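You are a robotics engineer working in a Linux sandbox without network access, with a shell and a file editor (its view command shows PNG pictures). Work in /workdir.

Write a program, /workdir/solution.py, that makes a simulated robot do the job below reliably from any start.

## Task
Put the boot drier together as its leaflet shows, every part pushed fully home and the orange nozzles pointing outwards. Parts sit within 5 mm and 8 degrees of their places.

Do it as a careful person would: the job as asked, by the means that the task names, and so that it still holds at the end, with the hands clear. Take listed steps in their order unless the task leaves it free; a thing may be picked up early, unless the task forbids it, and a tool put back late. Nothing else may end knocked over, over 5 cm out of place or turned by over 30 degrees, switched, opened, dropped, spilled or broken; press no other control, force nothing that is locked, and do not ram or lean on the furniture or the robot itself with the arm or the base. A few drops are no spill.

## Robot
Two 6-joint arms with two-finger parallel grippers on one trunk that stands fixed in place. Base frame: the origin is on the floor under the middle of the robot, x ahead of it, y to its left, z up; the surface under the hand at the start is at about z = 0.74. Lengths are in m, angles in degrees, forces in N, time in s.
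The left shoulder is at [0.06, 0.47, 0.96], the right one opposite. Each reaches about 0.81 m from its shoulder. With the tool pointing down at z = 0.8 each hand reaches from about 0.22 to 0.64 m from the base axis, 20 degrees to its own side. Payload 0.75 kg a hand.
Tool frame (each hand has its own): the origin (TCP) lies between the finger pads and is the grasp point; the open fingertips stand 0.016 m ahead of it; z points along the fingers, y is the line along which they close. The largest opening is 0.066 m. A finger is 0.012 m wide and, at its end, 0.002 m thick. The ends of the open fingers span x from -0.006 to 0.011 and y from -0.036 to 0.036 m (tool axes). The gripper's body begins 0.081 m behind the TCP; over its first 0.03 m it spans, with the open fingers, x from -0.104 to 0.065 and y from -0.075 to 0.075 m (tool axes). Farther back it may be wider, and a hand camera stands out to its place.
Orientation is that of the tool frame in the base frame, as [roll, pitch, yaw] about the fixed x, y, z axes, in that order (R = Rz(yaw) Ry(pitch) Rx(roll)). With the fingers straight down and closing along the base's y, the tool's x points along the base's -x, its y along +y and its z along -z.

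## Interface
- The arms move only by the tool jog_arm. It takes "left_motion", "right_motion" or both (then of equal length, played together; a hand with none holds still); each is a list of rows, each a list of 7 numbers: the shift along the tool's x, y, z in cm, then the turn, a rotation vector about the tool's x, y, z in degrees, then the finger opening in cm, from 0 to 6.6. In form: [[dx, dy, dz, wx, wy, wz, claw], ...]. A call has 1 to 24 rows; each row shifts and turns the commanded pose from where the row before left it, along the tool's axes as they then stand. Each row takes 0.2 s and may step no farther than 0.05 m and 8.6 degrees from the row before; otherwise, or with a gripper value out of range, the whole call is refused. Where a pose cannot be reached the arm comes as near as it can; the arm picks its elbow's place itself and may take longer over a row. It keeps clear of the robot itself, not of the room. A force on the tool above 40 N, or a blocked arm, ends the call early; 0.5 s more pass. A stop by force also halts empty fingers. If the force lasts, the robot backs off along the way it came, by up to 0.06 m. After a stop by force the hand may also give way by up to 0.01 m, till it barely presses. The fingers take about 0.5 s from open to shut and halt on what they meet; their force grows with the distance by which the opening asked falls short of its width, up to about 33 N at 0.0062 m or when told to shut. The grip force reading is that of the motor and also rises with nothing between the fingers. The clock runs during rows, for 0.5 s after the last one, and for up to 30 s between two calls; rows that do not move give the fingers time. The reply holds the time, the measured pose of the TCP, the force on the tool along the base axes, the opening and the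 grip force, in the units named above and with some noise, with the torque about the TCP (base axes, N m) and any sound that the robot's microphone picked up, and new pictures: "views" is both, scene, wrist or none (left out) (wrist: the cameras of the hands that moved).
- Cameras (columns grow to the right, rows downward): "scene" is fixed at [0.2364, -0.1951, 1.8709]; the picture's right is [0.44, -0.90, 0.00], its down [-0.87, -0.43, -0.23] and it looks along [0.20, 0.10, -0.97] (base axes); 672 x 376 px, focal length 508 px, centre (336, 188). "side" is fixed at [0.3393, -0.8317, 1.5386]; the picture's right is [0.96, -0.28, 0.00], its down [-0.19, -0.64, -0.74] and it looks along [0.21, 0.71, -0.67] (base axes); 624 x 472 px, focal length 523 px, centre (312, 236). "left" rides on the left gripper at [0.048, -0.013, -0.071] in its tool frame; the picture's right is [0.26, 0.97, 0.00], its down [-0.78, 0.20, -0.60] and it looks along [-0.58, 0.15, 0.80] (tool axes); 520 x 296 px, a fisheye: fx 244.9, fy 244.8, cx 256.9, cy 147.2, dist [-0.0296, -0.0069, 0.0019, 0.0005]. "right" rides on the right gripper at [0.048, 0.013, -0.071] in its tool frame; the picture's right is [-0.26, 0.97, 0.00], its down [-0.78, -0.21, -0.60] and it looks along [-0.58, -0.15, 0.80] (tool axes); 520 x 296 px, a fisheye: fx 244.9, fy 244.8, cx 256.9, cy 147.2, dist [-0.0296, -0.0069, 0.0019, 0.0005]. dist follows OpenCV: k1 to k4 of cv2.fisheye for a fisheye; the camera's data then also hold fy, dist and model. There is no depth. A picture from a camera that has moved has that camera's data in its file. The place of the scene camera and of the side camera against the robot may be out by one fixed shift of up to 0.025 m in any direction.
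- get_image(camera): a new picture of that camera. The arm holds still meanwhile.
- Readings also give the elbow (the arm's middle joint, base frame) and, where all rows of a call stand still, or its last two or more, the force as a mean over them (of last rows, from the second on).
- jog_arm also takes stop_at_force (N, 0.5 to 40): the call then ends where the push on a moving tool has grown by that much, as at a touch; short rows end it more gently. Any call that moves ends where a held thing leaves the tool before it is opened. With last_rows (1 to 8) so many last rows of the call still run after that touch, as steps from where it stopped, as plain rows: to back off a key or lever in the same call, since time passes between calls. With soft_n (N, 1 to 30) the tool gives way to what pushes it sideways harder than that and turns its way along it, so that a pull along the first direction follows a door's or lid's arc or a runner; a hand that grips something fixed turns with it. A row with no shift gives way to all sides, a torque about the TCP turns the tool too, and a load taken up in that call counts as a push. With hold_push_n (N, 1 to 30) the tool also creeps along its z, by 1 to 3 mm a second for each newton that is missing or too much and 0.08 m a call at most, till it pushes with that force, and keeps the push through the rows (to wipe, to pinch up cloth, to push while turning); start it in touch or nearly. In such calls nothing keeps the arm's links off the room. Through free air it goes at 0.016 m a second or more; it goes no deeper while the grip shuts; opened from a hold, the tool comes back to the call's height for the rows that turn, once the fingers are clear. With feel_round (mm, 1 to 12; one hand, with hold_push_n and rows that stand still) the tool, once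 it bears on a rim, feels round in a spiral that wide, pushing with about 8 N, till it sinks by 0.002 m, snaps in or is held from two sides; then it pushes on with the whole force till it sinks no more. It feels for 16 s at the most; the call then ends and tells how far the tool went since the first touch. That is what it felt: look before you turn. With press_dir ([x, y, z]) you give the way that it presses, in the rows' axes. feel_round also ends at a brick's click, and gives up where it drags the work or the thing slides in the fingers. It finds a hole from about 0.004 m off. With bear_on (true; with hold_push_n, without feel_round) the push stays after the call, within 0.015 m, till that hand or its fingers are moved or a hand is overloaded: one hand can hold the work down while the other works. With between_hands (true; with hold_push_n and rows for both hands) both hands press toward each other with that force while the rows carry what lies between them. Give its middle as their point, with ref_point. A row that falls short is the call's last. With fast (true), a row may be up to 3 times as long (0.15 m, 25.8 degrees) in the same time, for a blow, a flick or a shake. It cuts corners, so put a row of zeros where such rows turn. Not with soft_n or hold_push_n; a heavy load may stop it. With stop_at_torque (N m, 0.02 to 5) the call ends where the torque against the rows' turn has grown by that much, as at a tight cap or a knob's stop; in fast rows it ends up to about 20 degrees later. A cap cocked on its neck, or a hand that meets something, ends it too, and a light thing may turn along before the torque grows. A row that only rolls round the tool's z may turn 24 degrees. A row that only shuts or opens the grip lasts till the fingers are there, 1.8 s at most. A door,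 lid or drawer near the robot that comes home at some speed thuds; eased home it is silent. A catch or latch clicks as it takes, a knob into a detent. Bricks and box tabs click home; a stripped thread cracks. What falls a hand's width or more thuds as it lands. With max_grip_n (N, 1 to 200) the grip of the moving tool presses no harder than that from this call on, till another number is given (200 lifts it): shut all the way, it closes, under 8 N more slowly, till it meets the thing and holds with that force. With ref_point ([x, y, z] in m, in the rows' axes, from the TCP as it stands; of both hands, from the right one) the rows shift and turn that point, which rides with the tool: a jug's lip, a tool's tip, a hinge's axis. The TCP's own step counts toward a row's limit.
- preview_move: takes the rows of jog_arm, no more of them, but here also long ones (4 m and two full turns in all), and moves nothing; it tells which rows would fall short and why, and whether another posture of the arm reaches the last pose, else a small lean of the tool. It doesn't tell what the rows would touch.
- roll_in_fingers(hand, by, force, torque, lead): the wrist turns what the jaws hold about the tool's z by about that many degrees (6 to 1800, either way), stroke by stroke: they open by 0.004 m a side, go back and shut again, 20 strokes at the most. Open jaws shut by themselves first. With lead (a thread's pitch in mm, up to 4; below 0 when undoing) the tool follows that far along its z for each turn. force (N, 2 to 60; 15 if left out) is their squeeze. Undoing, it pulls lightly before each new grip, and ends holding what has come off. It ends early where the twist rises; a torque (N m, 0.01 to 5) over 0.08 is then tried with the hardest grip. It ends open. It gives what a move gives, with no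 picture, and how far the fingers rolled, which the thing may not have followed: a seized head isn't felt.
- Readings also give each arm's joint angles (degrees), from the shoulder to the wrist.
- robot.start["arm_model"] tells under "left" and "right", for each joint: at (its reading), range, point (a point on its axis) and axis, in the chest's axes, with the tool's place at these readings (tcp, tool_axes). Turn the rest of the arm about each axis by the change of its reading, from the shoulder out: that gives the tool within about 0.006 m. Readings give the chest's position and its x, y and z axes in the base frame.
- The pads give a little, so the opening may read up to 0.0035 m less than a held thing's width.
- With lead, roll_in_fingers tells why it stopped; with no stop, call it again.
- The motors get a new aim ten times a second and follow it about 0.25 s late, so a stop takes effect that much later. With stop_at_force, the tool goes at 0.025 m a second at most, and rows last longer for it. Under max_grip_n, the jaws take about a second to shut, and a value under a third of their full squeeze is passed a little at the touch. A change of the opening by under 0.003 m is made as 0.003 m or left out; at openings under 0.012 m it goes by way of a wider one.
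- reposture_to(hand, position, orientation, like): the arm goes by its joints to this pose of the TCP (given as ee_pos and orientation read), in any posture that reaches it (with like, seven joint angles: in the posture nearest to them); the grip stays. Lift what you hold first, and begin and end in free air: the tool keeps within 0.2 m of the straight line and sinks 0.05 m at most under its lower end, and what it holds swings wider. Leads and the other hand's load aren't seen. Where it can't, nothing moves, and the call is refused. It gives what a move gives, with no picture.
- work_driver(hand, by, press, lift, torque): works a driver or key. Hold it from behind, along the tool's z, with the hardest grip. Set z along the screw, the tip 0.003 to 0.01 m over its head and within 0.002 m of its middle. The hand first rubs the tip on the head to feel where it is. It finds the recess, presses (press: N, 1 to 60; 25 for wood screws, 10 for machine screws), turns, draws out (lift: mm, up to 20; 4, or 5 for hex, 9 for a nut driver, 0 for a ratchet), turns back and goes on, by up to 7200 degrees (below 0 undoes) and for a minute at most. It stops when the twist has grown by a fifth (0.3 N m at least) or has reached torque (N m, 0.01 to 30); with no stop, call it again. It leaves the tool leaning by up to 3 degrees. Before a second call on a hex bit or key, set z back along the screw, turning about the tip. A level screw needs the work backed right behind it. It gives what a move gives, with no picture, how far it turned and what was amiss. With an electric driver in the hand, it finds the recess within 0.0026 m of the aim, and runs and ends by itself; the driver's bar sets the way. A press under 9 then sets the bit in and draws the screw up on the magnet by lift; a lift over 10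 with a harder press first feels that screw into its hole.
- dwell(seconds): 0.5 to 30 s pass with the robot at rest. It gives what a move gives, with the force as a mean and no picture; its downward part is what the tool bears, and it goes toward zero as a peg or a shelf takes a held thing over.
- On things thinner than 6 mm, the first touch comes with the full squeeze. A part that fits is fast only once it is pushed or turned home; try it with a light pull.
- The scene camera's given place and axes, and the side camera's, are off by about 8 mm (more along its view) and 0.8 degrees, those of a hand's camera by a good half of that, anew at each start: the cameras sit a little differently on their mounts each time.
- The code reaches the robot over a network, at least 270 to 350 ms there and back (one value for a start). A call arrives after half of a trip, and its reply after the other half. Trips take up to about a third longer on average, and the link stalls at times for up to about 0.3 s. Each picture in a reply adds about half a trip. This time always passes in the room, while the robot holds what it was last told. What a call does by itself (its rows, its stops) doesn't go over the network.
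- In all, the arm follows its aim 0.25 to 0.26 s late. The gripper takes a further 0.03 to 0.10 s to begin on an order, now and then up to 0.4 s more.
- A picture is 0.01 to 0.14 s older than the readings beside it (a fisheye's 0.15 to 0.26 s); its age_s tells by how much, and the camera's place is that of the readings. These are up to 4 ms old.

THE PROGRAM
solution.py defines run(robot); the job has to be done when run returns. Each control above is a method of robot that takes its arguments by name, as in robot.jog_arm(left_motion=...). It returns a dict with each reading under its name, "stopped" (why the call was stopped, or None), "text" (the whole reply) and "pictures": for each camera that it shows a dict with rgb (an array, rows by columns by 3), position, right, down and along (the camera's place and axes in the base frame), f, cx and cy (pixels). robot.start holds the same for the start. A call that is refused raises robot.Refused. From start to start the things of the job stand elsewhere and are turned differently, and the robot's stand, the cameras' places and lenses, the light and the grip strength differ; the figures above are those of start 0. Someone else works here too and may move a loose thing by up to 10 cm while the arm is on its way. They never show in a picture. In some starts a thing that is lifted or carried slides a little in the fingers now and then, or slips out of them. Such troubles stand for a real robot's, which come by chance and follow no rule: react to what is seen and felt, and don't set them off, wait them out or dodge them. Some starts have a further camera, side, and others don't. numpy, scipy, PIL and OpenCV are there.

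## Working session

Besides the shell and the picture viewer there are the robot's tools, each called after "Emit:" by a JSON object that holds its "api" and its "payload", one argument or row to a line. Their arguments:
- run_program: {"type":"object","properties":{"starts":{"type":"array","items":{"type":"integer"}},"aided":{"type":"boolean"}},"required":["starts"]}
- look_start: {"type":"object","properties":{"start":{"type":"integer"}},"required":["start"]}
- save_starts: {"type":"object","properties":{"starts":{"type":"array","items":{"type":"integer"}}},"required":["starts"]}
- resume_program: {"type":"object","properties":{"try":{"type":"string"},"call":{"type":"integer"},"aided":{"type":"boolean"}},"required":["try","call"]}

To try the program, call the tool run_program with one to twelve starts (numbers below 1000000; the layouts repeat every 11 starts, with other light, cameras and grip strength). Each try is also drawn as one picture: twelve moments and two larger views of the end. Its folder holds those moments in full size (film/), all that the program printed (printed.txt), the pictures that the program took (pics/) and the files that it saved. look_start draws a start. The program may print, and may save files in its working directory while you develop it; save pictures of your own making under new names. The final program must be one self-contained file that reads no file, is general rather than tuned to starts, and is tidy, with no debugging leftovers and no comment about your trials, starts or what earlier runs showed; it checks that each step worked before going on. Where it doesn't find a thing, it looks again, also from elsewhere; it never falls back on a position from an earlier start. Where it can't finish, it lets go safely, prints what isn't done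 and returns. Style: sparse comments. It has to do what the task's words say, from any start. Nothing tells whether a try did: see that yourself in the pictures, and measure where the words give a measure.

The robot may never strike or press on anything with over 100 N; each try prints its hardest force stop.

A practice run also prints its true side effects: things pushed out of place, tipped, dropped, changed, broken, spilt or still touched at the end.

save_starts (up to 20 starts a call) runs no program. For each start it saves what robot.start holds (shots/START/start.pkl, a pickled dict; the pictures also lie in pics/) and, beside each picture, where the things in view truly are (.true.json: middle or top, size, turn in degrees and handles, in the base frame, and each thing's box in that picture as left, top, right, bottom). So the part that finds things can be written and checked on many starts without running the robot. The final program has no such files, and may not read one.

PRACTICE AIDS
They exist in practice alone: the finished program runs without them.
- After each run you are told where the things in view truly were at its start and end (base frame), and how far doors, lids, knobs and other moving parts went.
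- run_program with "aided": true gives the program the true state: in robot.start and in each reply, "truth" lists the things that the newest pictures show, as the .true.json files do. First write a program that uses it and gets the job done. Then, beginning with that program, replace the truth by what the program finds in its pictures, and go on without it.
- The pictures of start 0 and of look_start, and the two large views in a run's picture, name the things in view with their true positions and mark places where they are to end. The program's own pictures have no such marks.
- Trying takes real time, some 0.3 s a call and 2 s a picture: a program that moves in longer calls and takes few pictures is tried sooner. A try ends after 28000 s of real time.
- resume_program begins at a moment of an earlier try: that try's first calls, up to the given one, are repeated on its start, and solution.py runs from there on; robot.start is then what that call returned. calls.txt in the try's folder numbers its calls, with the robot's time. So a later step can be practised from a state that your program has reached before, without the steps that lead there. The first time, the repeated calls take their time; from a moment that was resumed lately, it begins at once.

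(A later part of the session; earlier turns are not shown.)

```bash
cd /workdir; cat lib/f_world.py lib/g_plan.py
```

```text
from e_arm import *
from dev import trace, snap  # dev

# ---------------------------------------------------------------- the parts


class Kind:
    """A sort of part: its shape, the ways it can lie, and the ways to take it."""

    def __init__(self, name, shape, count, undersides, pinches, twofold=True):
        self.name, self.shape, self.count, self.twofold = name, shape, count, twofold
        self.rests = [np.eye(4)]
        for down in map(unit, np.array(undersides, float).reshape(-1, 3)):
            R = turn(unit(np.cross(down, -Z)), np.degrees(np.arccos(-down[2])))
            self.rests.append(shift(-Z * apply(R, shape.V)[:, 2].min()) @ R)
        grasps = []
        for axis, point, width, cost, *behind in pinches:
            for side, tilt in product((axis, -axis), range(-130, 131, 10)):
                G = (shift(np.array(point) / 1000) @ turn(axis, tilt)
                     @ pose(np.c_[np.cross(side, -Z), side, -Z]) @ shift(-Z * (8 + sum(behind)) / 1000))
                for spare, tight in ((28, 0), (14, 1.5))[:1 + (width < 50)]:
                    opening = min(OPEN, (width + spare) / 1000)
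                    C, r = hand_balls(G @ shift(np.outer([0, -0.015, -0.03], Z)), opening)
                    if (distance(C, [Solid(np.eye(4), shape)]) - r - 0.006 * (r > 0.016)).min() > 0.001:
                        grasps.append((G, width / 1000, opening, cost + tight + (max(abs(tilt) - 20, 0) / 50) ** 2))
        self.grasps, self.widths, self.openings, self.costs = map(np.array, zip(*grasps))

    def rest_of(self, T):
        return int(np.argmax([R[2, :3] @ T[2, :3] for R in self.rests]))


def pipe_kind(name, height):
    pinches = [(axis, (0, 0, z), width, cost) for axis, width in ((X, 42), (Y, 34))
               for z, cost in ((height - SPIGOT - 18, 0), (height * 0.5, 1), (height * 0.25, 2))]
    return Kind(name, pipe_shape(height), 2, [X, Y], pinches)


# A pinch is an axis, a point and a width (mm), a cost, and how much farther back than usual the fingers stay.
SPIGOTS = [(x, y) for y in (40, -40) for x in (70, -70)]
BASE = Kind("base", base_shape(), 1, [], [(axis, (x, y, BASE_TOP + 13), width, 0) for x, y in SPIGOTS
                                          for axis, width in ((X, 34.5), (Y, 26.5))], twofold=False)
FILTER = Kind("filter", filter_shape(), 1, [X, Y],
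              [(X, (0, 0, 53), 11.5, 0), (Y, (0, 0, 52), 35.5, 1.5), (Y, (0, 0, 51), 35.5, 6, 6)])
LONG_PIPE, SHORT_PIPE = pipe_kind("long pipe", LONG), pipe_kind("short pipe", SHORT)
NOZZLE = Kind("nozzle", nozzle_shape(), 2, [Y, -Y, (0.88, 0, -0.47), (-0.78, 0, 0.62), (-0.98, 0, 0.2)],
              [(Y, (2, 0, 40), 34.5, 0), (Y, (0, 0, 16), 34, 3), (X, (0, 0, 15), 42, 3)], twofold=False)
PADDLE = Kind("paddle", paddle_shape(), 2, [(0, 0.986, 0.167), (0.99, 0, -0.14)],
              [(Y, (0, 0, 58), 16, 0), (X, (0, 0, 55), 54, 3), (X, (0, 0, 55), 54, 6, 5), (X, (0, 0, 14), 42, 4)])
KINDS = [BASE, LONG_PIPE, SHORT_PIPE, NOZZLE, PADDLE, FILTER]


class Part(Frame):
    def __init__(self, kind, T):
        super().__init__(None, T, kind.shape)
        self.kind, self.sightings, self.misses, self.seated = kind, 0, 0, False
        self.rest, self.grasp, self.refused, self.doubted = kind.rest_of(T), None, False, False
        self.shunned = {side: np.zeros(len(kind.grasps)) for side in SIDES}
        if kind is FILTER and lean(T) < 5:
            self.hidden_below = 0.013


# ---------------------------------------------------------------- what is on the table

AREA = np.array([(0.19, -0.7), (0.76, 0.7)])
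CELL, RIM = 0.01, 0.016
GRID = np.stack(np.meshgrid(*[np.arange(a, b, CELL) for a, b in AREA.T], TABLE + 0.015, indexing="ij"), -1)[:, :, 0]
PLATFORM = Solid(shift(Z * TABLE), block_shape((-400, 175, -800, 800, 0, 95)))
LEAFLET = Solid(shift((0.71, 0, TABLE)) @ turn(Y, 20), block_shape((0, 200, -650, 30, 0, 290)))


def in_area(P):
    return np.all((P[..., :2] > AREA[0]) & (P[..., :2] < AREA[1]), axis=-1)


def on_grid(values, P):
    cell = np.clip((P[..., :2] - AREA[0]) / CELL + 0.5, 0, np.array(values.shape) - 1).astype(int)
    return values[cell[..., 0], cell[..., 1]]


class World:
    def __init__(self, robot):
        self.robot, self.belief, self.parts, self.hints, self.dropped = robot, Belief(), [], [], False
        self.arms = {side: Arm(robot, side, self.belief) for side in SIDES}
        self.fixed = {name: self.belief.add(Frame(None, camera_pose(picture)), spread(16, 0.9))
                      for name, picture in robot.start["pictures"].items() if name not in self.arms}
        self.coloured, self.plain = np.zeros((2, *GRID.shape[:2]))
        self.cloth, self.rims = np.zeros(GRID.shape[:2]), np.full(GRID.shape[:2], RIM)

    def of(self, kind):
        return [p for p in self.parts if p.kind is kind]

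    def missing(self):
        return [kind for kind in KINDS if len(self.of(kind)) < kind.count]

    def forget(self, part):
        for p in [p for p in self.parts if part in p.line()]:
            trace("forget", p.kind.name, p.T[:3, 3])  # dev
            self.parts.remove(p)
            self.belief.drop(p)

    def put(self, part, support, T, cov):
        """Takes a part to stand at about T, whatever was believed of it before."""
        if part in self.parts:
            self.belief.drop(part)
        else:
            self.parts.append(part)
        part.parent, part.value = support, inv(support.T) @ T if support else T
        part.sightings = part.misses = 0
        self.belief.add(part, cov)

    def shoot(self, camera):
        picture = self.robot.get_image(camera=camera)["pictures"][camera]
        snap(self, camera, picture)  # dev
        if camera in self.fixed:
            self.belief.loosen(self.fixed[camera], spread(0.3, 0.02))
            return View(picture, self.fixed[camera])
        arm = self.arms[camera]
        arm.stand(camera_pose(picture) @ inv(arm.mount))
        return View(picture, arm.eye)

    def screens(self, view):
        found = [PLATFORM, *self.parts]
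        for arm in self.arms.values():
            found += [arm.hand] if view.eye is arm.eye else arm.solids()
        return found

    def calibrate(self, arm, view):
        """Finds where a hand's camera sits, by the outline of its fingers."""
        fit = Fit(self.belief, view, [arm.hand], []).search()
        trace("fingers", arm.side, round(fit.quality(arm.hand), 2))  # dev
        good = bool(fit.quality(arm.hand) > 0.35)
        fit.keep([arm.hand] * good)
        return good

    def slack(self, part, mm, degrees):
        """The spread of a part that has slid on the table or between the fingers."""
        if part.parent is None:
            return world_spread(part.T, (mm, mm, mm / 8), (degrees / 8, degrees / 8, degrees))
        holder = [arm for arm in self.arms.values() if arm.held is part]
        if not holder:
            return spread((mm / 8, mm / 8, mm / 2), degrees / 6)
        A = adjoint(inv(part.T) @ holder[0].hand.T @ shift(0.008 * Z))
        return A @ spread((mm, mm / 8, mm), (degrees / 4, degrees, degrees / 4)) @ A.T

    def track(self, view):
        """Fits the known parts that a view should show, and returns those that it does show."""
        screens, eye = self.screens(view), view.eye.T[:3, 3]
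        near = [p for p in self.parts if view.dist is None or np.linalg.norm(apply(p.T, p.shape.middle) - eye) < 0.55]
        shown = [p for p in near if outline(view, p, screens)[3].sum() > 12]
        if not shown:
            return []
        fit = Fit(self.belief, view, shown, screens).search()
        good = [p for p in shown if fit.quality(p) > 0.5]
        trace("track", [(p.kind.name[:5], round(fit.quality(p), 2), int(fit.shown[p])) for p in shown], round(float(fit.z @ fit.z), 1))  # dev
        fit.keep(good)
        for part in [p for p in shown if p not in good and fit.shown[p] > 20]:
            before = self.belief.P.copy()
            self.belief.loosen(part, self.slack(part, 7, 10))
            again = Fit(self.belief, view, [part], screens).search()
            trace("  again", part.kind.name, round(again.quality(part), 2))  # dev
            if again.quality(part) > max(0.55, fit.quality(part) + 0.15):
                again.keep([part])
                good.append(part)
            else:
                again.keep()
                self.belief.P = before
                part.misses += (fit.quality(part) < 0.35 and not part.seated) + (self.covered(view, part, screens) < 0.4)
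        for part in good:
            part.misses, part.sightings = 0, part.sightings + 1
        snap(self, view)  # dev
        return good

    def covered(self, view, part, screens):
        """The share of a part's expected outline that has its colour inside."""
        i, U, n, w = outline(view, part, screens)
        w = w * ~part.shape.flat[i] * (part.kind is not BASE)
        return (w @ view.lookup(view.likeness(part.shape.tone), U - 2.5 * n) + 3) / (w.sum() + 3)

    def guesses(self, view, kind):
        """Poses at which a kind's silhouette covers its colour best, among pixels that nothing known explains."""
        S, eye, found = kind.shape, view.eye.T[:3, 3], []
        border, cell = (7, 90) if kind is BASE else (3, 40)
        decks = self.of(BASE) if self.dropped else []
        pixels = np.stack(np.meshgrid(*[np.arange(0.5, n, 2) for n in view.size]), -1)
        rays = view.rays(pixels.reshape(-1, 2))
        screens = [b for b in self.screens(view) if b not in decks]
        hidden = (cast(eye, rays, screens)[1] >= 0).reshape(pixels.shape[:2]) | ~view.inside(pixels)
        like = view.likeness(S.tone)
        like = np.where(np.kron(hidden, np.ones((2, 2)))[:len(like), :like.shape[1]], np.minimum(like + 0.3, 0.5), like)
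        U = np.argwhere(cv2.blur(like, (2 * border - 1,) * 2) > 0.65)[:, ::-1]
        rays = view.rays(U)
        like = np.pad(like, 300, constant_values=0.4).astype(np.float32)
        for rest in kind.rests:
            middle, upright = apply(rest, S.middle), rest is kind.rests[0]
            level = lambda z: eye + rays * ((TABLE + z + middle[2] - eye[2]) / np.minimum(rays[:, 2:], -1e-3))
            up = distance(level(0.062) * [1, 1, 0] + Z * TABLE, decks) <= 0
            P = np.where(up[:, None], level(0.062), level(0.002))
            cells = np.where(in_area(P) & (rays[:, 2] < -0.45), (U // cell) @ [2, 1000] + up, -1)
            for c in np.unique(cells[cells >= 0]):
                k, best = np.flatnonzero(cells == c), []
                at, low, high = P[k].mean(0), U[k].min(0), U[k].max(0)
                half = kind is BASE or (kind.twofold and upright)
                for yaw in range(0, 180 if half else 360, 6 if kind is BASE else 15) if len(k) > 12 else ():
                    T = shift(at) @ turn(Z, yaw) @ shift(-middle) @ rest
                    stamp, corner = silhouette(view, Solid(T, S), border)
                    (x0, y0), (x1, y1) = low + corner + 300, high + corner + 301 + stamp.shape[::-1]
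                    if min(x0, y0) >= 0 and x1 < like.shape[1] and y1 < len(like):
                        score = cv2.matchTemplate(like[y0:y1, x0:x1], stamp, cv2.TM_CCORR)[tuple((U[k] - low).T[::-1])]
                        best.append((score.max() - 0.05 * (not upright), kind, shift(P[k[score.argmax()]] - at) @ T))
                found += [g for g in sorted(best, key=lambda g: -g[0])[:5] if g[0] > 0.42]
        return found

    def probe(self, view, kind, T, keep=False):
        """Fits a new part from a guess, and returns the evidence for it."""
        part = Part(kind, shift(-Z * 0.002 * (kind is BASE)) @ T)
        mm, degrees = (0.3, 0.1) if kind is BASE else (2, 0.5) if lean(T) < 5 else (3, 5)
        if apply(T, kind.shape.V)[:, 2].min() > TABLE + 0.02:
            mm, degrees, part.hidden_below = 8, 12, -1.0
        self.belief.add(part, world_spread(T, (7, 7, mm), (degrees, degrees, 12)))
        screens = self.screens(view)
        fit = Fit(self.belief, view, [part], screens).search(2)
        whole, (free, shown) = rim(view, part), (outline(view, part, others) for others in ((), screens))
        seen = shown[3] @ ~kind.shape.flat[shown[0]] / (free[3] @ ~kind.shape.flat[free[0]] + 1) * view.inside(whole[1]).mean()
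        sound = fit.quality(part) > 0.6 and fit.shown[part] > 18 and seen > 0.6 and self.covered(view, part, screens) > 0.8
        trace("  probe", kind.name, part.T[:3, 3], int(lean(T)), int(heading(part.T[:, 0])), round(fit.quality(part), 2), int(fit.shown[part]), round(seen, 2), round(self.covered(view, part, screens), 2), round(fit.evidence, 1), keep, level=2 - bool(keep))  # dev
        fit.keep([part] if keep and sound else [])
        if keep and sound:
            self.parts.append(part)
        else:
            self.belief.drop(part)
        return fit.evidence - 0.5 * (fit.shown[part] - fit.hits[part]) - 6 * (lean(T) > 5), sound

    def detect(self, view, kinds):
        """Adds the parts of these kinds that a view shows and that are not known yet."""
        for kind, T in self.hints:
            if kind in self.missing():
                self.probe(view, kind, T, keep=True)
        for tone in (LIGHT, ORANGE, TEAL, GREEN, DARK):
            if not any(k.shape.tone == tone for k in kinds):
                continue
            rivals = [k for k in KINDS if k.shape.tone == tone]
            guesses, failures = sorted((g for k in rivals for g in self.guesses(view, k)), key=lambda g: -g[0]), 0
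            place = lambda kind, T: view.project(apply(T, kind.shape.middle))
            while guesses and failures < 3 and any(k in self.missing() for k in rivals):
                score, kind, T = guesses[0]
                radius = view.f[0] * (0.08 if kind is BASE else 0.025) / np.linalg.norm(T[:3, 3] - view.eye.T[:3, 3])
                close = [np.linalg.norm(place(*g[1:]) - place(kind, T)) < radius for g in guesses]
                tries = []
                for g in [g for g, c in zip(guesses, close) if c and g[0] > score - 0.15]:
                    if len(tries) < 6 and not any(g[1] is k and np.linalg.norm(gap(U, g[2])[3:]) < 0.5 for k, U in tries):
                        tries.append(g[1:])
                if kind is BASE:
                    tries = [(k, U @ turn(Z, a)) for k, U in tries[:2] for a in (0, 180)]
                guesses = [g for g, c in zip(guesses, close) if not c]
                evidence, sound, kind, T = max(((*self.probe(view, k, U), k, U) for k, U in tries), key=lambda r: r[0])
                if evidence > 2 and sound and kind in self.missing():
                    self.probe(view, kind, T, keep=True)
                    rays = view.rays(np.array([place(*g[1:]) for g in guesses]).reshape(-1, 2))
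                    guesses = [g for g, who in zip(guesses, cast(view.eye.T[:3, 3], rays, self.parts)[1]) if who < 0]
                else:
                    failures += 1
        snap(self, view)  # dev

    def map_trays(self):
        """The rim of a tray may be anywhere near the parts that it holds."""
        places = np.reshape([p.T[:2, 3] for p in self.parts if p.kind is not BASE], (-1, 2))
        self.rims = np.where(cKDTree(places).query(GRID[..., :2])[0] < 0.16, RIM, 0.003)

    def map_cloth(self, view):
        """Counts which cells of the table lie under something coloured that is no part, and heaps it up."""
        U = view.project(GRID).reshape(-1, 2)
        clear = view.inside(U) & (cast(view.eye.T[:3, 3], view.rays(U), self.screens(view))[1] < 0)
        like = cv2.morphologyEx(view.likeness(None), cv2.MORPH_CLOSE, np.ones((9, 9)))
        coloured = view.lookup(like, U) > 0.5
        self.coloured += (clear & coloured).reshape(self.plain.shape)
        self.plain += (clear & ~coloured).reshape(self.plain.shape)
        mask = cv2.morphologyEx((self.coloured > 1.5 * self.plain + 0.5).astype(np.uint8), cv2.MORPH_OPEN, np.ones((5, 5)))
        for contour in cv2.findContours(mask, cv2.RETR_EXTERNAL, cv2.CHAIN_APPROX_NONE)[0]:
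            cv2.fillConvexPoly(mask, cv2.convexHull(contour), 1)
        self.cloth = np.minimum(cv2.distanceTransform(mask, cv2.DIST_L2, 3) * CELL * 1.5, 0.11)
from f_world import *

# ---------------------------------------------------------------- planning

BACK, RISE, MARGIN, REGRASP = 0.055, 0.045, 0.04, 10


class Room:
    """What one arm has to keep clear of."""

    def __init__(self, world, arm, skip=(), alone=False):
        self.arm, self.cloth, self.rims = arm, world.cloth, world.rims
        self.bodies = [PLATFORM, LEAFLET] + [p for p in world.parts if p not in skip and p is not arm.held]
        self.others = [a.balls(a.q) for a in world.arms.values() if a is not arm and not alone]
        self.load = apply(arm.held.value, arm.held.shape.P[::8]) if arm.held and not alone else np.zeros((0, 3))

    def clearance(self, q, width=None):
        """For each posture: the distance from the nearest hard thing, and the height over cloth."""
        C, r = self.arm.balls(q, width)
        own = np.linalg.norm(C[:, 2 * len(FINGER):-8, None] - C[:, None, -5:], axis=-1) - r[2 * len(FINGER):-8, None] - 0.025
        C, r = np.concatenate([C, apply(self.arm.tool(q), self.load)], 1), np.r_[r, np.zeros(len(self.load))]
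        far = np.minimum(distance(C, self.bodies), C[..., 2] - TABLE - on_grid(self.rims, C) * (r > 0.014))
        for D, s in self.others:
            far = np.minimum(far, cKDTree(D[0]).query(C)[0] - s.max() - 0.01)
        heap = on_grid(self.cloth, C)
        over = np.where(heap > 0, C[..., 2] - r - TABLE - heap, 1.0).min(1)
        return np.where(own.min((1, 2)) > 0, (far - r).min(1), -1.0), over

    def allows(self, T):
        q, room = self.arm.solve(T[None])
        return room[0] > 0 and self.clearance(q)[0][0] > 0.01

    def near_other(self, q):
        C = self.arm.balls(np.linspace(self.arm.q, q, 8))[0]
        return min(cKDTree(D[0]).query(C)[0].min() for D, _ in self.others) < 0.2

    def costs(self, G, openings, among=True):
        """What it costs to take or leave a part with the hand at these poses; infinite where it won't do."""
        q, room = self.arm.solve(np.stack([G, G @ shift(-Z * BACK / 2), G @ shift(-Z * BACK), shift(Z * RISE) @ G]))
        room = np.where(np.abs(q - q[0]).max((0, 2)) < 50, np.minimum(room[0], room.min(0) + 0.15), -1)
        costs, k = np.full(len(G), np.inf), np.flatnonzero((room > 0) & among)
        if len(k):
            widths = np.tile(np.broadcast_to(openings, len(G))[k], 4)
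            hard, over = (a.reshape(4, -1).min(0) for a in self.clearance(q[:, k].reshape(-1, 6), widths))
            costs[k] = np.where(hard > 0.003, 3 * np.maximum(1 - room[k], 0) ** 2 + 10 * np.maximum(1 - hard / 0.02, 0) ** 2
                                + 100 * np.maximum(0.005 - over, 0), np.inf)
        return costs

    def risk(self, q, floor):
        hard, over = self.clearance(q)
        return np.where(hard < floor, np.inf, 1 + 30 * np.maximum(1 - hard / MARGIN, 0) ** 2 + 300 * np.maximum(0.02 - over, 0))

    def route(self, goal):
        """A safe way by the joints, or None. Legs between raised postures are checked only once they look best."""
        arm, line = self.arm, np.linspace(self.arm.q, goal, 4)
        floor = min(0.012, self.clearance(line[[0, 3]])[0].min() - 0.002)
        nodes = [line[[0, 3]]]
        for q in line:
            T = arm.tool(q)
            inward = unit((arm.root.T[:3, 3] - T[:3, 3]) * [1, 1, 0])
            moves = [Z * up + inward * back - T[:3, 2] * out
                     for up in (0.04, 0.1, 0.17, 0.25) for back in (0, 0.07, 0.15) for out in (0, 0.06)]
            Q, room = arm.solve(shift(np.array(moves)) @ T)
            nodes.append(Q[(room > -0.2) & (np.abs(Q - q).max(1) < 70) & (self.risk(Q, floor) < 12)])
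        nodes = np.vstack(nodes)
        C, risk = arm.balls(nodes)[0][:, ::4], self.risk(nodes, floor)
        length = np.linalg.norm(C[:, None] - C, axis=-1).max(-1) + 0.001 * np.abs(nodes[:, None] - nodes).max(-1)
        hoped, known = 1.5 * length + 0.02 * (risk[:, None] + risk), np.full(length.shape, np.nan)
        for n in range(700):
            costs = np.where(np.isnan(known), hoped * (1 + n / 100 + (n / 300) ** 4), known)
            total, before = dijkstra(costs, indices=1, return_predecessors=True)
            if not np.isfinite(total[0]):
                return None
            way = [0]
            while way[-1] != 1:
                way.append(before[way[-1]])
            unknown = [leg for leg in zip(way, way[1:]) if np.isnan(known[leg])]
            if not unknown:
                return list(nodes[way[1:]])
            a, b = max(unknown, key=lambda leg: length[leg])
            risks = self.risk(np.linspace(nodes[a], nodes[b], int(length[a, b] / 0.012) + 2), floor)
            known[a, b] = known[b, a] = length[a, b] * risks.mean() + 0.02


class Plan:
    """What it costs to bring a part to a seat from each grasp, and from each place where it may change hands."""

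    def __init__(self, world, part, seats, spots=()):
        kind, self.part = part.kind, part
        self.rooms = [Room(world, arm, [part], alone=True) for arm in world.arms.values()]
        rests = [shift(-apply(kind.rests[n], kind.shape.middle) * [1, 1, 0]) @ kind.rests[n] for n in {0, part.rest}]
        self.places = np.array([*seats] + [shift(p) @ turn(Z, a) @ R for p, a, R in product(spots, range(0, 360, 30), rests)])
        self.left = np.where(np.arange(len(self.places)) < len(seats), 0, np.inf)
        costs = np.array([self.grips(T) for T in self.places])
        for _ in range(4):
            self.onward = (costs + self.left[:, None, None]).min(0) + kind.costs
            self.left = np.minimum(self.left, (costs + self.onward).min((1, 2)) + REGRASP)

    def grips(self, T):
        return np.array([room.costs(T @ self.part.kind.grasps, self.part.kind.openings) for room in self.rooms])

    def pick(self):
        """The cost, the arm and the grasp number for taking the part where it is."""
        costs = self.grips(self.part.T) + self.onward + [self.part.shunned[side] for side in SIDES]
        n, k = np.unravel_index(costs.argmin(), costs.shape)
        return costs.min(), self.rooms[n].arm, k

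    def place(self, arm):
        """The cost and the number of the best place for the part as this arm holds it."""
        room, part = self.rooms[SIDES.index(arm.side)], self.part
        costs = room.costs(self.places @ inv(part.value), part.kind.openings[part.grasp]) + self.left
        return costs.min(), costs.argmin()


def lay_bys(world, part):
    """Spots on the bare table where a part can be set down to be taken anew."""
    spots = np.array([(x, y, TABLE) for x, y in product((0.28, 0.37, 0.47), (-0.42, -0.33, -0.24, -0.07, 0.07, 0.24, 0.33, 0.42))])
    free = distance(spots + Z * 0.03, [p for p in world.parts if p is not part]) > 0.03 + np.ptp(part.shape.V, axis=0).max() / 2.4
    return spots[free & (on_grid(world.rims, spots) < RIM) & (on_grid(cv2.dilate(world.cloth, np.ones((17, 17))), spots) == 0)]


def haulage(world, base, way):
    """The arm and the grasp that draw the base along a way with the least twist, and the part of the way they manage."""
    d, at = gap(way[0], way[1]), BASE.grasps[:, :3, 3]
    load = unit(np.r_[d[:2], 0.125 * d[5]])
    twist = 0.125 * load[2] - at[:, 0] * load[1] + at[:, 1] * load[0]
    strain = (twist / 0.035) ** 2 + 4 * (BASE.grasps[:, :2, 1] @ load[:2]) ** 2
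    best = (np.inf, None, None, None)
    for arm in world.arms.values():
        room, costs = Room(world, arm, [base], alone=True), np.zeros(len(at))
        for n, T in enumerate(way):
            costs = np.maximum(costs, room.costs(T @ BASE.grasps, BASE.openings, np.isfinite(costs)))
            total = costs + BASE.costs + base.shunned[arm.side] + strain + 3 * (len(way) - 1 - n)
            if n and total.min() < best[0]:
                best = (total.min(), arm, total.argmin(), way[1:n + 1])
            room.bodies = [b for b in room.bodies if b in (PLATFORM, LEAFLET) or base not in b.line()]
    return best[1:]


def viewpoints(world, arm, point, reach, tilts, shun):
    """Postures from which a hand's camera has a point in clear sight, the best first."""
    az, tilt, roll = (a.ravel() for a in np.meshgrid(np.arange(0, 360, 20), tilts, (0, -35, 35, -75, 75, 180)))
    sight = shift(point) @ turn(Z, az) @ turn(Y, -tilt) @ DOWN @ turn(Z, roll) @ shift(-Z * reach)
    q, room = arm.solve(sight @ turn(Y, 15) @ shift(-arm.mount[:3, 3]))
    k = np.flatnonzero(room > 0.1)
    if not len(k):
        return []
    hard, over = Room(world, arm, alone=True).clearance(q[k], OPEN)
    costs = (np.abs(q[k] - arm.q) @ [1, 1, 1, 0.7, 0.7, 0.5] / 250 + np.maximum(1 - room[k], 0) ** 2 + np.abs(roll[k]) / 200
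             + 4 * np.maximum(1 - hard / MARGIN, 0) ** 2 + 50 * np.maximum(0.02 - over, 0))
    for n in np.flatnonzero(hard > 0.015):
        eye = sight[k[n], :3, 3]
        rays = unit(point + ring(0.05, 0.05, 0.02, 0)[::2] - eye)
        costs[n] += 4 * np.mean(cast(eye, rays, [PLATFORM, *world.parts])[0] < reach - 0.05)
        costs[n] += sum(2 * np.exp(-(np.linalg.norm(eye - old) / reach / 0.45) ** 2) for old in shun)
    return [q[k[n]] for n in np.argsort(costs) if hard[n] > 0.015][:4]
```

```bash
cd /workdir; cat lib/c_belief.py lib/d_vision.py lib/dev.py; cat tmp/ev.py
```

```text
from b_shapes import *

# ---------------------------------------------------------------- belief: one Kalman filter over all poses


class Frame:
    """An uncertain pose in the frame of its parent (None: the world)."""
    hidden_below = -1.0

    def __init__(self, parent, value, shape=None):
        self.parent, self.value, self.shape = parent, value, shape

    def local(self):
        return self.value

    def nudged(self, value, d):
        return value @ small(d)

    def rates(self):
        return np.eye(6)

    def line(self):
        return [self] + (self.parent.line() if self.parent else [])


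class Joints(Frame):
    """The tool's pose by the joint readings, which are off by uncertain offsets."""

    def __init__(self, parent, chain):
        super().__init__(parent, np.zeros(6))
        self.chain, self.q = chain, np.zeros(6)

    def local(self):
        return self.chain.tool(self.q + self.value)

    def nudged(self, value, d):
        return value + d

    def rates(self):
        return self.chain.rates(self.q + self.value)


class Belief:
    def __init__(self):
        self.frames, self.P = [], np.zeros((0, 0))

    def slot(self, frame):
        k = self.frames.index(frame)
        return slice(6 * k, 6 * k + 6)

    def add(self, frame, cov):
        self.frames.append(frame)
        self.P = np.pad(self.P, (0, 6))
        self.loosen(frame, cov)
        self.refresh()
        return frame

    def drop(self, frame):
        self.P = np.delete(np.delete(self.P, self.slot(frame), 0), self.slot(frame), 1)
        self.frames.remove(frame)

    def refresh(self):
        for f in sorted(self.frames, key=lambda f: len(f.line())):
            f.T = f.parent.T @ f.local() if f.parent else f.local()

    def loosen(self, frame, cov, keep=1.0):
        s = self.slot(frame)
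        self.P[s] *= keep
        self.P[:, s] *= keep
        self.P[s, s] += cov

    def rates(self, a, b):
        """How b's pose in a's frame changes with the errors, along b's axes."""
        G, ours, theirs = np.zeros((6, len(self.P))), b.line(), a.line() if a else []
        for f in set(ours) ^ set(theirs):
            G[:, self.slot(f)] = adjoint(inv(b.T) @ f.T) @ f.rates() * (1 if f in ours else -1)
        return G

    def doubt(self, a, b):
        G = self.rates(a, b)
        return G @ self.P @ G.T

    def values(self):
        return [f.value for f in self.frames]

    def correct(self, values, d):
        for f, value, step in zip(self.frames, values, d.reshape(-1, 6)):
            f.value = f.nudged(value, step)
        self.refresh()

    def hang(self, frame, parent):
        """From now on the frame moves with this parent."""
        A = np.eye(len(self.P))
        A[self.slot(frame)] = self.rates(parent, frame)
        self.P = A @ self.P @ A.T
        frame.parent, frame.value = parent, inv(parent.T) @ frame.T if parent else frame.T

    def assume(self, a, b, T, cov):
        """Takes in that b, as seen from a, stands where the world pose T now is."""
        G = self.rates(a, b)
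        gain = np.linalg.solve(G @ self.P @ G.T + cov, G @ self.P).T
        self.P = self.P - gain @ G @ self.P
        self.P = (self.P + self.P.T) / 2
        self.correct(self.values(), gain @ gap(b.T, T))
from c_belief import *

# ---------------------------------------------------------------- pictures

MIX = np.array([[-1 / 3] * 3, [1 / 3] * 3, [1, -0.3, -0.7], [-1, 0.6, 0.4], [-0.6, 1, -0.4]], np.float32)
TABLE = 0.74
MODEL_ERROR = spread(0.2, 0.2)


def camera_pose(picture):
    axes = np.array([picture["right"], picture["down"], picture["along"]]).T
    return pose(Rotation.from_matrix(axes).as_matrix(), picture["position"])


class View:
    def __init__(self, picture, eye):
        self.eye, self.maps = eye, {}
        self.rgb = cv2.GaussianBlur(np.asarray(picture["rgb"], np.float32), (0, 0), 0.6)
        self.size = np.array(self.rgb.shape[1::-1])
        self.f = np.array([picture["f"], picture.get("fy", picture["f"])])
        self.c = np.array([picture["cx"], picture["cy"]]) - 0.5
        self.dist = picture["dist"] if picture.get("model") == "fisheye" else None

    def bend(self, t):
        return t * (1 + sum(k * t ** (2 * i + 2) for i, k in enumerate(self.dist)))

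    def project(self, points):
        P = (points - self.eye.T[:3, 3]) @ self.eye.T[:3, :3]
        if self.dist is None:
            return P[..., :2] / np.maximum(P[..., 2:], 1e-3) * self.f + self.c
        r = np.maximum(np.hypot(P[..., :1], P[..., 1:2]), 1e-9)
        return P[..., :2] / r * self.bend(np.minimum(np.arctan2(r, P[..., 2:]), 1.5)) * self.f + self.c

    def rays(self, U):
        p = (U - self.c) / self.f
        if self.dist is None:
            return unit(np.c_[p, np.ones(len(p))]) @ self.eye.T[:3, :3].T
        r = np.maximum(np.linalg.norm(p, axis=1), 1e-9)
        t = r.copy()
        for _ in range(6):
            t += r - self.bend(t)
        return np.c_[p / r[:, None] * np.sin(t)[:, None], np.cos(t)] @ self.eye.T[:3, :3].T

    def inside(self, U):
        ok = np.all((U > 4) & (U < self.size - 5), axis=-1)
        return ok if self.dist is None else ok & (np.linalg.norm((U - self.c) / self.f, axis=-1) < 1.0)

    def slopes(self, T, P):
        """Pixels of a body's points, and how they change along the body's axes."""
        U = self.project(apply(T, P + np.eye(4, 3, -1)[:, None] * 1e-5))
        return U[0], np.moveaxis(U[1:] - U[0], 0, -1) / 1e-5

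    def colours(self, U):
        U = U.astype(np.float32)
        return cv2.remap(self.rgb, U[..., 0], U[..., 1], cv2.INTER_CUBIC, borderMode=cv2.BORDER_REPLICATE)

    def lookup(self, image, U, *layer):
        p = np.clip(U + 0.5, 0, self.size - 1).astype(int)
        return image[(*layer, p[..., 1], p[..., 0])]

    def response(self, tone):
        """For 16 directions: how well an edge of this tone near each pixel agrees with that direction."""
        if tone not in self.maps:
            F = cv2.GaussianBlur(self.rgb, (0, 0), 0.7) @ MIX[tone]
            level = cv2.blur(self.rgb.mean(2), (5, 5)) + 30
            gx, gy = (-cv2.Sobel(F, cv2.CV_32F, i, 1 - i) / 8 / level for i in (1, 0))
            g = np.hypot(gx, gy) + 1e-6
            power, gx, gy = g * g / (g * g + 0.035 ** 2), gx / g, gy / g
            M = np.zeros((16, *g.shape), np.float32)
            for k, a in enumerate(np.arange(16) * np.pi / 8):
                agree = np.clip((gx * float(np.cos(a)) + gy * float(np.sin(a)) - 0.8) * 6, 0, 1)
                M[k, 1:-1, 1:-1] = cv2.GaussianBlur(agree * power, (0, 0), 1.0)[1:-1, 1:-1]
            self.maps[tone] = M
        return self.maps[tone]

    def likeness(self, tone):
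        """How well each pixel's colour suits a tone; the tone None stands for any strong colour."""
        if "tones" not in self.maps:
            ramp = lambda v, a, b: np.clip((v - a) / (b - a), 0, 1)
            U = self.project(np.stack(np.meshgrid(np.arange(0.25, 0.7, 0.01), np.arange(-0.6, 0.6, 0.01), TABLE), -1))
            table = np.r_[self.lookup(self.rgb, U[self.inside(U)]).mean(1), 130.0]
            level = self.rgb.mean(2) / np.median(table[table > 0.6 * np.percentile(table, 70)])
            grey = np.median(np.vstack([self.rgb[(level > 0.15) & (level < 0.55)], [[50.0] * 3]]), 0) + 5
            C = self.rgb * (grey.mean() / grey)
            r, g, b = C = np.moveaxis(C / (C.sum(2, keepdims=True) + 20), -1, 0)
            plain, yellow = ramp(np.ptp(C, axis=0), 0.16, 0.10), (g - b) * (0.6 - 0.3 * ramp(self.rgb[..., 0], 225, 245))
            self.maps["tones"] = [ramp(level, 0.7, 0.52) * plain, ramp(level, 1.15, 1.35) * plain,
                                  ramp(r - g, 0.06, 0.11) * ramp(r - b, 0.13, 0.2) * ramp(r - g - yellow, -0.01, 0.02),
                                  ramp(np.minimum(g, b + 0.02) - r, 0.09, 0.14), ramp(g - np.maximum(r, b), 0.04, 0.08), 1 - plain]
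        return self.maps["tones"][-1 if tone is None else tone]


def sector(n):
    return np.round(heading(n) / 22.5).astype(int) % 16


def rim(view, body):
    """The edge points of a body that face the camera: indices, pixels, outward normals and weights."""
    S = body.shape
    look = unit(apply(inv(body.T), view.eye.T[:3, 3]) - S.P)
    f1, f2 = (look * S.N1).sum(1), (look * S.N2).sum(1)
    i = np.flatnonzero(np.where(S.flat, f1 > 0.3, f1 * f2 < 0) & (S.P[:, 2] > body.hidden_below))
    U, J = view.slopes(body.T, S.P[i])
    t = np.einsum("nij,nj->ni", J, S.D[i])
    n = unit(t)[:, ::-1] * [1, -1]
    n *= np.sign(np.einsum("nij,nj,ni->n", J, S.out[i], n))[:, None]
    return i, U, n, np.minimum(np.linalg.norm(t, axis=1) * S.length[i] / 3, 1.5)


def outline(view, body, others=()):
    """Those of them that should show in the picture."""
    found = rim(view, body)
    i, U, n, w = (a[view.inside(found[1])] for a in found)
    S, eye = body.shape, view.eye.T[:3, 3]
    rays = view.rays(np.vstack([U - 0.5 * n, U + n, U + 3 * n]))
    far, who, tone = (a.reshape(3, -1) for a in cast(eye, rays, [body] + [b for b in others if b is not body]))
    dist = np.linalg.norm(apply(body.T, S.P[i]) - eye, axis=1)
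    seen = (who[0] == 0) & (far[0] > dist - 0.004) & (far[1] > dist - 0.006) & ((far[2] > dist - 0.006) | (who[2] == 0))
    keep = seen & (S.flat[i] | np.all((who[1:] != 0) & (tone[1:] != S.tones[i]), axis=0))
    return i[keep], U[keep], n[keep], w[keep]


def silhouette(view, body, border):
    """A stamp that averages inside a body's picture, less a border round it, and its corner from the body's middle."""
    S = body.shape
    U = np.clip(view.project(apply(body.T, S.V)) - view.project(apply(body.T, S.middle)), -250, 250)
    corner = np.floor(U.min(0)).astype(int) - border
    inner = np.zeros((np.ceil(U.max(0)).astype(int) - corner + border + 1)[::-1], np.float32)
    for V in np.split((U - corner) * 16, np.cumsum([len(c) for c in S.corners])[:-1]):
        cv2.fillConvexPoly(inner, cv2.convexHull(V.astype(np.int32)), 1.0, shift=4)
    outer = cv2.dilate(inner, np.ones((2 * border + 1,) * 2)) - inner
    return inner / inner.sum() - 0.7 * outer / outer.sum(), corner


def edges_near(view, U, n, tones, reach):
    """Up to three edges of the right tone along each normal: offsets and strengths."""
    s = np.arange(-reach - 1.5, reach + 2, 1.0)
    line, side = U[:, None] + s[None, :, None] * n[:, None], n[:, None, ::-1] * [1, -1]
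    C = (view.colours(line - side) + view.colours(line) + view.colours(line + side)) / 3
    F, level = np.einsum("nsc,nc->ns", C, MIX[tones]), C.mean(2)
    g = F[:, :-1] - F[:, 1:]
    a, b, c = g[:, :-2], g[:, 1:-1], g[:, 2:]
    contrast = np.where((b > a) & (b >= c) & (b > 0), b / ((level[:, 1:-2] + level[:, 2:-1]) / 2 + 30), 0)
    at = s[1:-2] + 0.5 + np.clip(0.5 * (a - c) / np.minimum(a - 2 * b + c, -1e-6), -0.5, 0.5)
    best = np.argsort(-contrast, axis=1)[:, :3]
    contrast = np.take_along_axis(contrast, best, 1)
    return np.take_along_axis(at, best, 1), contrast ** 3 / (contrast ** 3 + 0.04 ** 3)


class Fit:
    """Moves the belief until the bodies' outlines lie on the picture's edges; ends with keep()."""

    def __init__(self, belief, view, bodies, others):
        self.belief, self.view, self.bodies, self.others = belief, view, bodies, others
        G = np.vstack([belief.rates(view.eye, b) for b in bodies])
        root = np.linalg.cholesky(G @ belief.P @ G.T + np.eye(len(G)) * 1e-12)
        self.gain = np.linalg.solve(root, G @ belief.P).T
        self.root = dict(zip(bodies, np.split(root, len(bodies))))
        self.start, self.z = belief.values(), np.zeros(len(G))
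        self.terms, self.hits, self.shown = {}, dict.fromkeys(bodies, 0.0), dict.fromkeys(bodies, 0.0)

    def go(self, z):
        self.z = z
        self.belief.correct(self.start, self.gain @ z)

    def solve(self, terms):
        H, g = np.eye(len(self.z)), self.z.copy()
        for body, (Hb, gb) in terms.items():
            H, g = H + self.root[body].T @ Hb @ self.root[body], g + self.root[body].T @ gb
        self.go(self.z - np.linalg.solve(H, g))
        return H

    def refine(self, widths):
        for width in widths:
            found, self.terms = {}, {}
            for body in self.bodies:
                i, U, n, w = outline(self.view, body, self.others)
                self.hits[body], self.shown[body] = 0.0, w.sum()
                if len(i):
                    at, power = edges_near(self.view, U, n, body.shape.tones[i], int(np.ceil(2.5 * width + 1)))
                    found[body] = body.shape.P[i], n, w, (U * n).sum(1)[:, None] + at, power
            for _ in range(3):
                for body, (P, n, w, at, power) in found.items():
                    U, J = self.view.slopes(body.T, P)
                    r = (U * n).sum(1)[:, None] - at
                    like = power * np.exp(-0.5 * (r / width) ** 2)
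                    share = like / (like.sum(1, keepdims=True) + 0.15) * w[:, None] / (2 * width) ** 2
                    g = np.einsum("ni,nij->nj", n, J)
                    J = np.c_[g, np.cross(P, g)]
                    self.terms[body] = J.T @ (J * share.sum(1)[:, None]), J.T @ (share * r).sum(1)
                    self.hits[body] = w @ (power * np.exp(-0.5 * r ** 2)).max(1)
                last = self.z
                self.solve(self.terms)
        self.go(last)
        self.evidence = sum(self.hits.values()) - 0.35 * sum(self.shown.values()) - 0.5 * self.z @ self.z
        return self

    def search(self, tries=3, span=3.0):
        """Slides the outlines along the three most uncertain ways and refines the best places."""
        found = []
        for body in self.bodies:
            i, U, n, w = outline(self.view, body, self.others)
            P = body.shape.P[i]
            J = self.view.slopes(body.T, P)[1]
            found.append((U, np.concatenate([J, np.cross(P[:, None], J)], -1) @ self.root[body], n, w, body.shape.tones[i]))
        U, A, N, W, tones = map(np.concatenate, zip(*found))
        if W.sum() < 5:
            return self.refine([1.0])
        pick = np.searchsorted(np.cumsum(W), (np.arange(160) + 0.5) / 160 * W.sum())
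        _, size, ways = np.linalg.svd(A[pick].reshape(320, -1) / np.sqrt(160), full_matrices=False)
        size, ways = size[:3], ways[:3]
        step = max(1.5, (np.prod(2 * span * size + 1.5) / 40000) ** (1 / 3))
        grid = np.stack(np.meshgrid(*[np.arange(-int(span * s / step), int(span * s / step) + 1) * step / s for s in size]), -1)
        grid = grid[(grid * grid).sum(-1) <= span ** 2]
        score = -0.64 * (grid * grid).sum(1)
        for k in pick:
            score += self.view.lookup(self.view.response(tones[k])[sector(N[k])], U[k] + grid @ (A[k] @ ways.T).T)
        results = []
        for attempt in range(2 * tries):
            if attempt % 2 == 0:
                z = grid[np.argmax(score)]
                score[np.linalg.norm((grid - z) * size, axis=1) < 4] = -np.inf
            self.go(z @ ways)
            self.refine((6.0, 4.0, 2.5, 1.5, 0.8) if attempt % 2 else (2.0, 1.3, 0.8))
            results.append((self.evidence, self.z, self.terms, dict(self.hits), dict(self.shown)))
            if sum(self.hits.values()) > 0.72 * sum(self.shown.values()) or (attempt % 2 and not np.isfinite(score.max())):
                break
        self.evidence, z, self.terms, self.hits, self.shown = max(results, key=lambda r: r[0])
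        self.go(z)
        return self

    def quality(self, body):
        return self.hits[body] / (self.shown[body] + 2)

    def keep(self, bodies=()):
        """Takes in what was measured of these bodies, and forgets the rest."""
        terms = {}
        for body in bodies:
            H, g = self.terms[body]
            damp = np.linalg.inv(np.eye(6) + H @ MODEL_ERROR)
            terms[body] = damp @ H, damp @ g
        H = self.solve(terms)
        P = self.belief.P - self.gain @ (np.eye(len(H)) - np.linalg.inv(H)) @ self.gain.T
        self.belief.P = (P + P.T) / 2
"""Development aids; stripped from the final program."""
import os, pickle, time, numpy as np, cv2, sys
np.set_printoptions(suppress=True, linewidth=220, precision=3, legacy='1.25')
LEVEL = 1
STATE = dict(n=0, calls=0, t0=time.time(), draw=True, truth={}, pic=None, cam=None, log=[], record=False)
NAMES = {'base':'boot drier base','filter':'charcoal filter','nozzle':'boot nozzle','paddle':'glove paddle','long pipe':'long pipe','short pipe':'short pipe'}
OFF = {'boot drier base': (0, 0.004, 0.0372), 'boot nozzle': (-0.014, 0, 0.0387)}
def trace(*a, level=1):
    if level <= LEVEL:
        if STATE.get('file'):
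            with open('trace.txt', 'a') as f: print(f"[{STATE['calls']}]", *a, file=f)
        else: print(f"[{STATE['calls']}]", *a, flush=True)
def guarded(f, robot):
    STATE['file'] = True
    try: f(Spy(robot))
    except Exception:
        import traceback; t = traceback.format_exc(); trace(t[-1500:]); print('EXC', t.strip().split('\n')[-1])
    pickle.dump(STATE['log'], open('loads.pkl', 'wb'))
class Spy:
    def __init__(s, robot): s._r = robot; s.start = robot.start; s.Refused = robot.Refused; s.note(robot.start)
    def note(s, r):
        if r.get('truth'): STATE['truth'] = r['truth']
    def __getattr__(s, name):
        f = getattr(s._r, name)
        def call(**k):
            STATE['calls'] += 1
            r = f(**k); s.note(r)
            odd = [l for l in r.get('text', '').split('\n') if not l.startswith(('left', 'right', 'chest', 'time_s', 'stop'))]
            if name != 'get_image' and (odd or r.get('stopped')): trace('   >>', name, r.get('stopped'), odd)
            if STATE['record']: STATE['log'].append((name, k, r))
            return r
        return call
def record(arm):
    STATE['log'].append((STATE['calls'], arm.side, arm.aim.copy(), arm.q.copy(), arm.force, np.array(arm.reply[arm.side + '_ft_torque']), arm.reply['stopped']))
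def true_pose(t):
    from a_geometry import shift, turn, Y, Z
    T = shift(np.array(t['centre'])) @ turn(Z, t['yaw'])
    o = OFF.get(t['name'], (0, 0, t['size'][2] / 2)); return T @ shift(np.array([o[0], o[1], -o[2]]))
def report(job):
    from a_geometry import heading, lean
    out = []
    for p in job.world.parts:
        s = f"{p.kind.name[:3]}{p.sightings}({p.T[0,3]:.3f},{p.T[1,3]:.3f},{p.T[2,3]:.3f},{heading(p.T[:,0]):.0f},{lean(p.T):.0f})"
        ts = [t for t in STATE['truth'] if t['name'] == NAMES[p.kind.name] and 'size' in t]
        if ts:
            t = min(ts, key=lambda t: np.linalg.norm(true_pose(t)[:3, 3] - p.T[:3, 3])); T = true_pose(t); e = (p.T[:3, 3] - T[:3, 3]) * 1000
            if np.linalg.norm(e) < 45: s += f"e[{e[0]:.0f} {e[1]:.0f} {e[2]:.0f} y{(heading(p.T[:,0]) - t['yaw'] + 90) % 180 - 90:.0f} t{t['tilt']}]"
        out.append(s)
    trace('PARTS', ' '.join(out), f"{time.time() - STATE['t0']:.0f}s cpu {time.process_time():.0f}s")
def _ids():
    import f_world as w
    return {**{k.name: k for k in w.KINDS}, **{k.name + ' shape': k.shape for k in w.KINDS}}
def checkpoint(job):
    ids = {id(v): k for k, v in _ids().items()}; ids[id(job.world.robot)] = 'robot'
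    class P(pickle.Pickler):
        def persistent_id(s, o): return ids.get(id(o))
    os.makedirs('ck', exist_ok=True)
    with open(f"ck/{STATE['calls']}.pkl", 'wb') as f: P(f).dump((job, STATE['n'], STATE['calls']))
    trace('checkpoint', level=2)
def restore(path, robot):
    ids = _ids(); ids['robot'] = robot
    class U(pickle.Unpickler):
        def persistent_load(s, k): return ids[k]
    job, STATE['n'], STATE['calls'] = U(open(path, 'rb')).load()
    return job
def snap(world, a, picture=None):
    from d_vision import outline, edges_near
    if picture is not None:
        STATE['n'] += 1; STATE['pic'] = picture; STATE['cam'] = a
        trace('pic', STATE['n'], a, level=2); return
    if not STATE['draw']: return
    view = a; s = 2
    im = cv2.resize(np.asarray(STATE['pic']['rgb'])[:, :, ::-1], None, fx=s, fy=s, interpolation=cv2.INTER_CUBIC)
    sc = world.screens(view)
    for b in world.parts:
        i, U, n, w = outline(view, b, sc)
        if not len(i): continue
        at, pw = edges_near(view, U, n, b.shape.tones[i], 3)
        for u, o in zip(U, (pw * np.exp(-0.5 * at ** 2)).max(1) > 0.4):
            cv2.circle(im, tuple(np.round(((u + 0.5) * s - 0.5) * 16).astype(int)), 12, (0, 255, 0) if o else (0, 0, 255), -1, cv2.LINE_AA, 4)
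    cv2.putText(im, f"{STATE['calls']} {STATE['cam']}", (5, 28), 0, 1, (0, 255, 255), 2)
    os.makedirs('dbg', exist_ok=True); cv2.imwrite(f"dbg/{STATE['calls']:03d}.jpg", im)
def truth_of(p):
    ts = [t for t in STATE['truth'] if t['name'] == NAMES[p.kind.name] and 'size' in t]
    if not ts: return ''
    t = min(ts, key=lambda t: np.linalg.norm(true_pose(t)[:3, 3] - p.T[:3, 3]))
    return f"true {true_pose(t)[:3, 3].round(4)} y{t['yaw']} t{t['tilt']} est {p.T[:3, 3].round(4)}"
"""Short digest of runs: python tmp/ev.py RUN"""
import sys,glob,re
for d in sorted(glob.glob(f'/workdir/runs/{sys.argv[1]}_start*'),key=lambda d:int(d.split('start')[1])):
    L=open(d+'/trace.txt').read().split('\n'); out=[]; cur=''
    for l in L:
        m=re.match(r'\[(\d+)\] +(\S+) ?(.*)',l)
        if not m:
            if 'Error' in l or 'Trouble:' in l: out.append('EXC '+l[:100])
            continue
        n,k,r=m.groups()
        if k=='haul': out.append('h')
        elif k=='FETCH': out.append(f"\n   {n}:{r.split()[0][:3]}"+re.search(r' (\S+) (left|right)',r).group(0)[:-3].rstrip('ie'))
        elif k=='blocked': out.append('BLK'+re.search(r'\[(.*?)\]',r).group(1).split().__getitem__(slice(0,3)).__repr__().replace("'",''))
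        elif k=='SEATED': out.append('ok'+re.search(r' (\d) \[',r).group(1)+' z'+re.search(r'\[(.*?)\]',r).group(1).split()[2])
        elif k in('TROUBLE','forget','NOT','SET','OFF'): out.append(f'{n}:{k} {r[:90]}')
    s=' '.join(out)
    s=re.sub(r'\n   (\d+:\w+ \S+ \w+ ok[1-9] z\S+) (?=\n|$)',r'| \1 ',s+' ')
    print(d.split('/')[-1],L[-2].split()[0],s)
```

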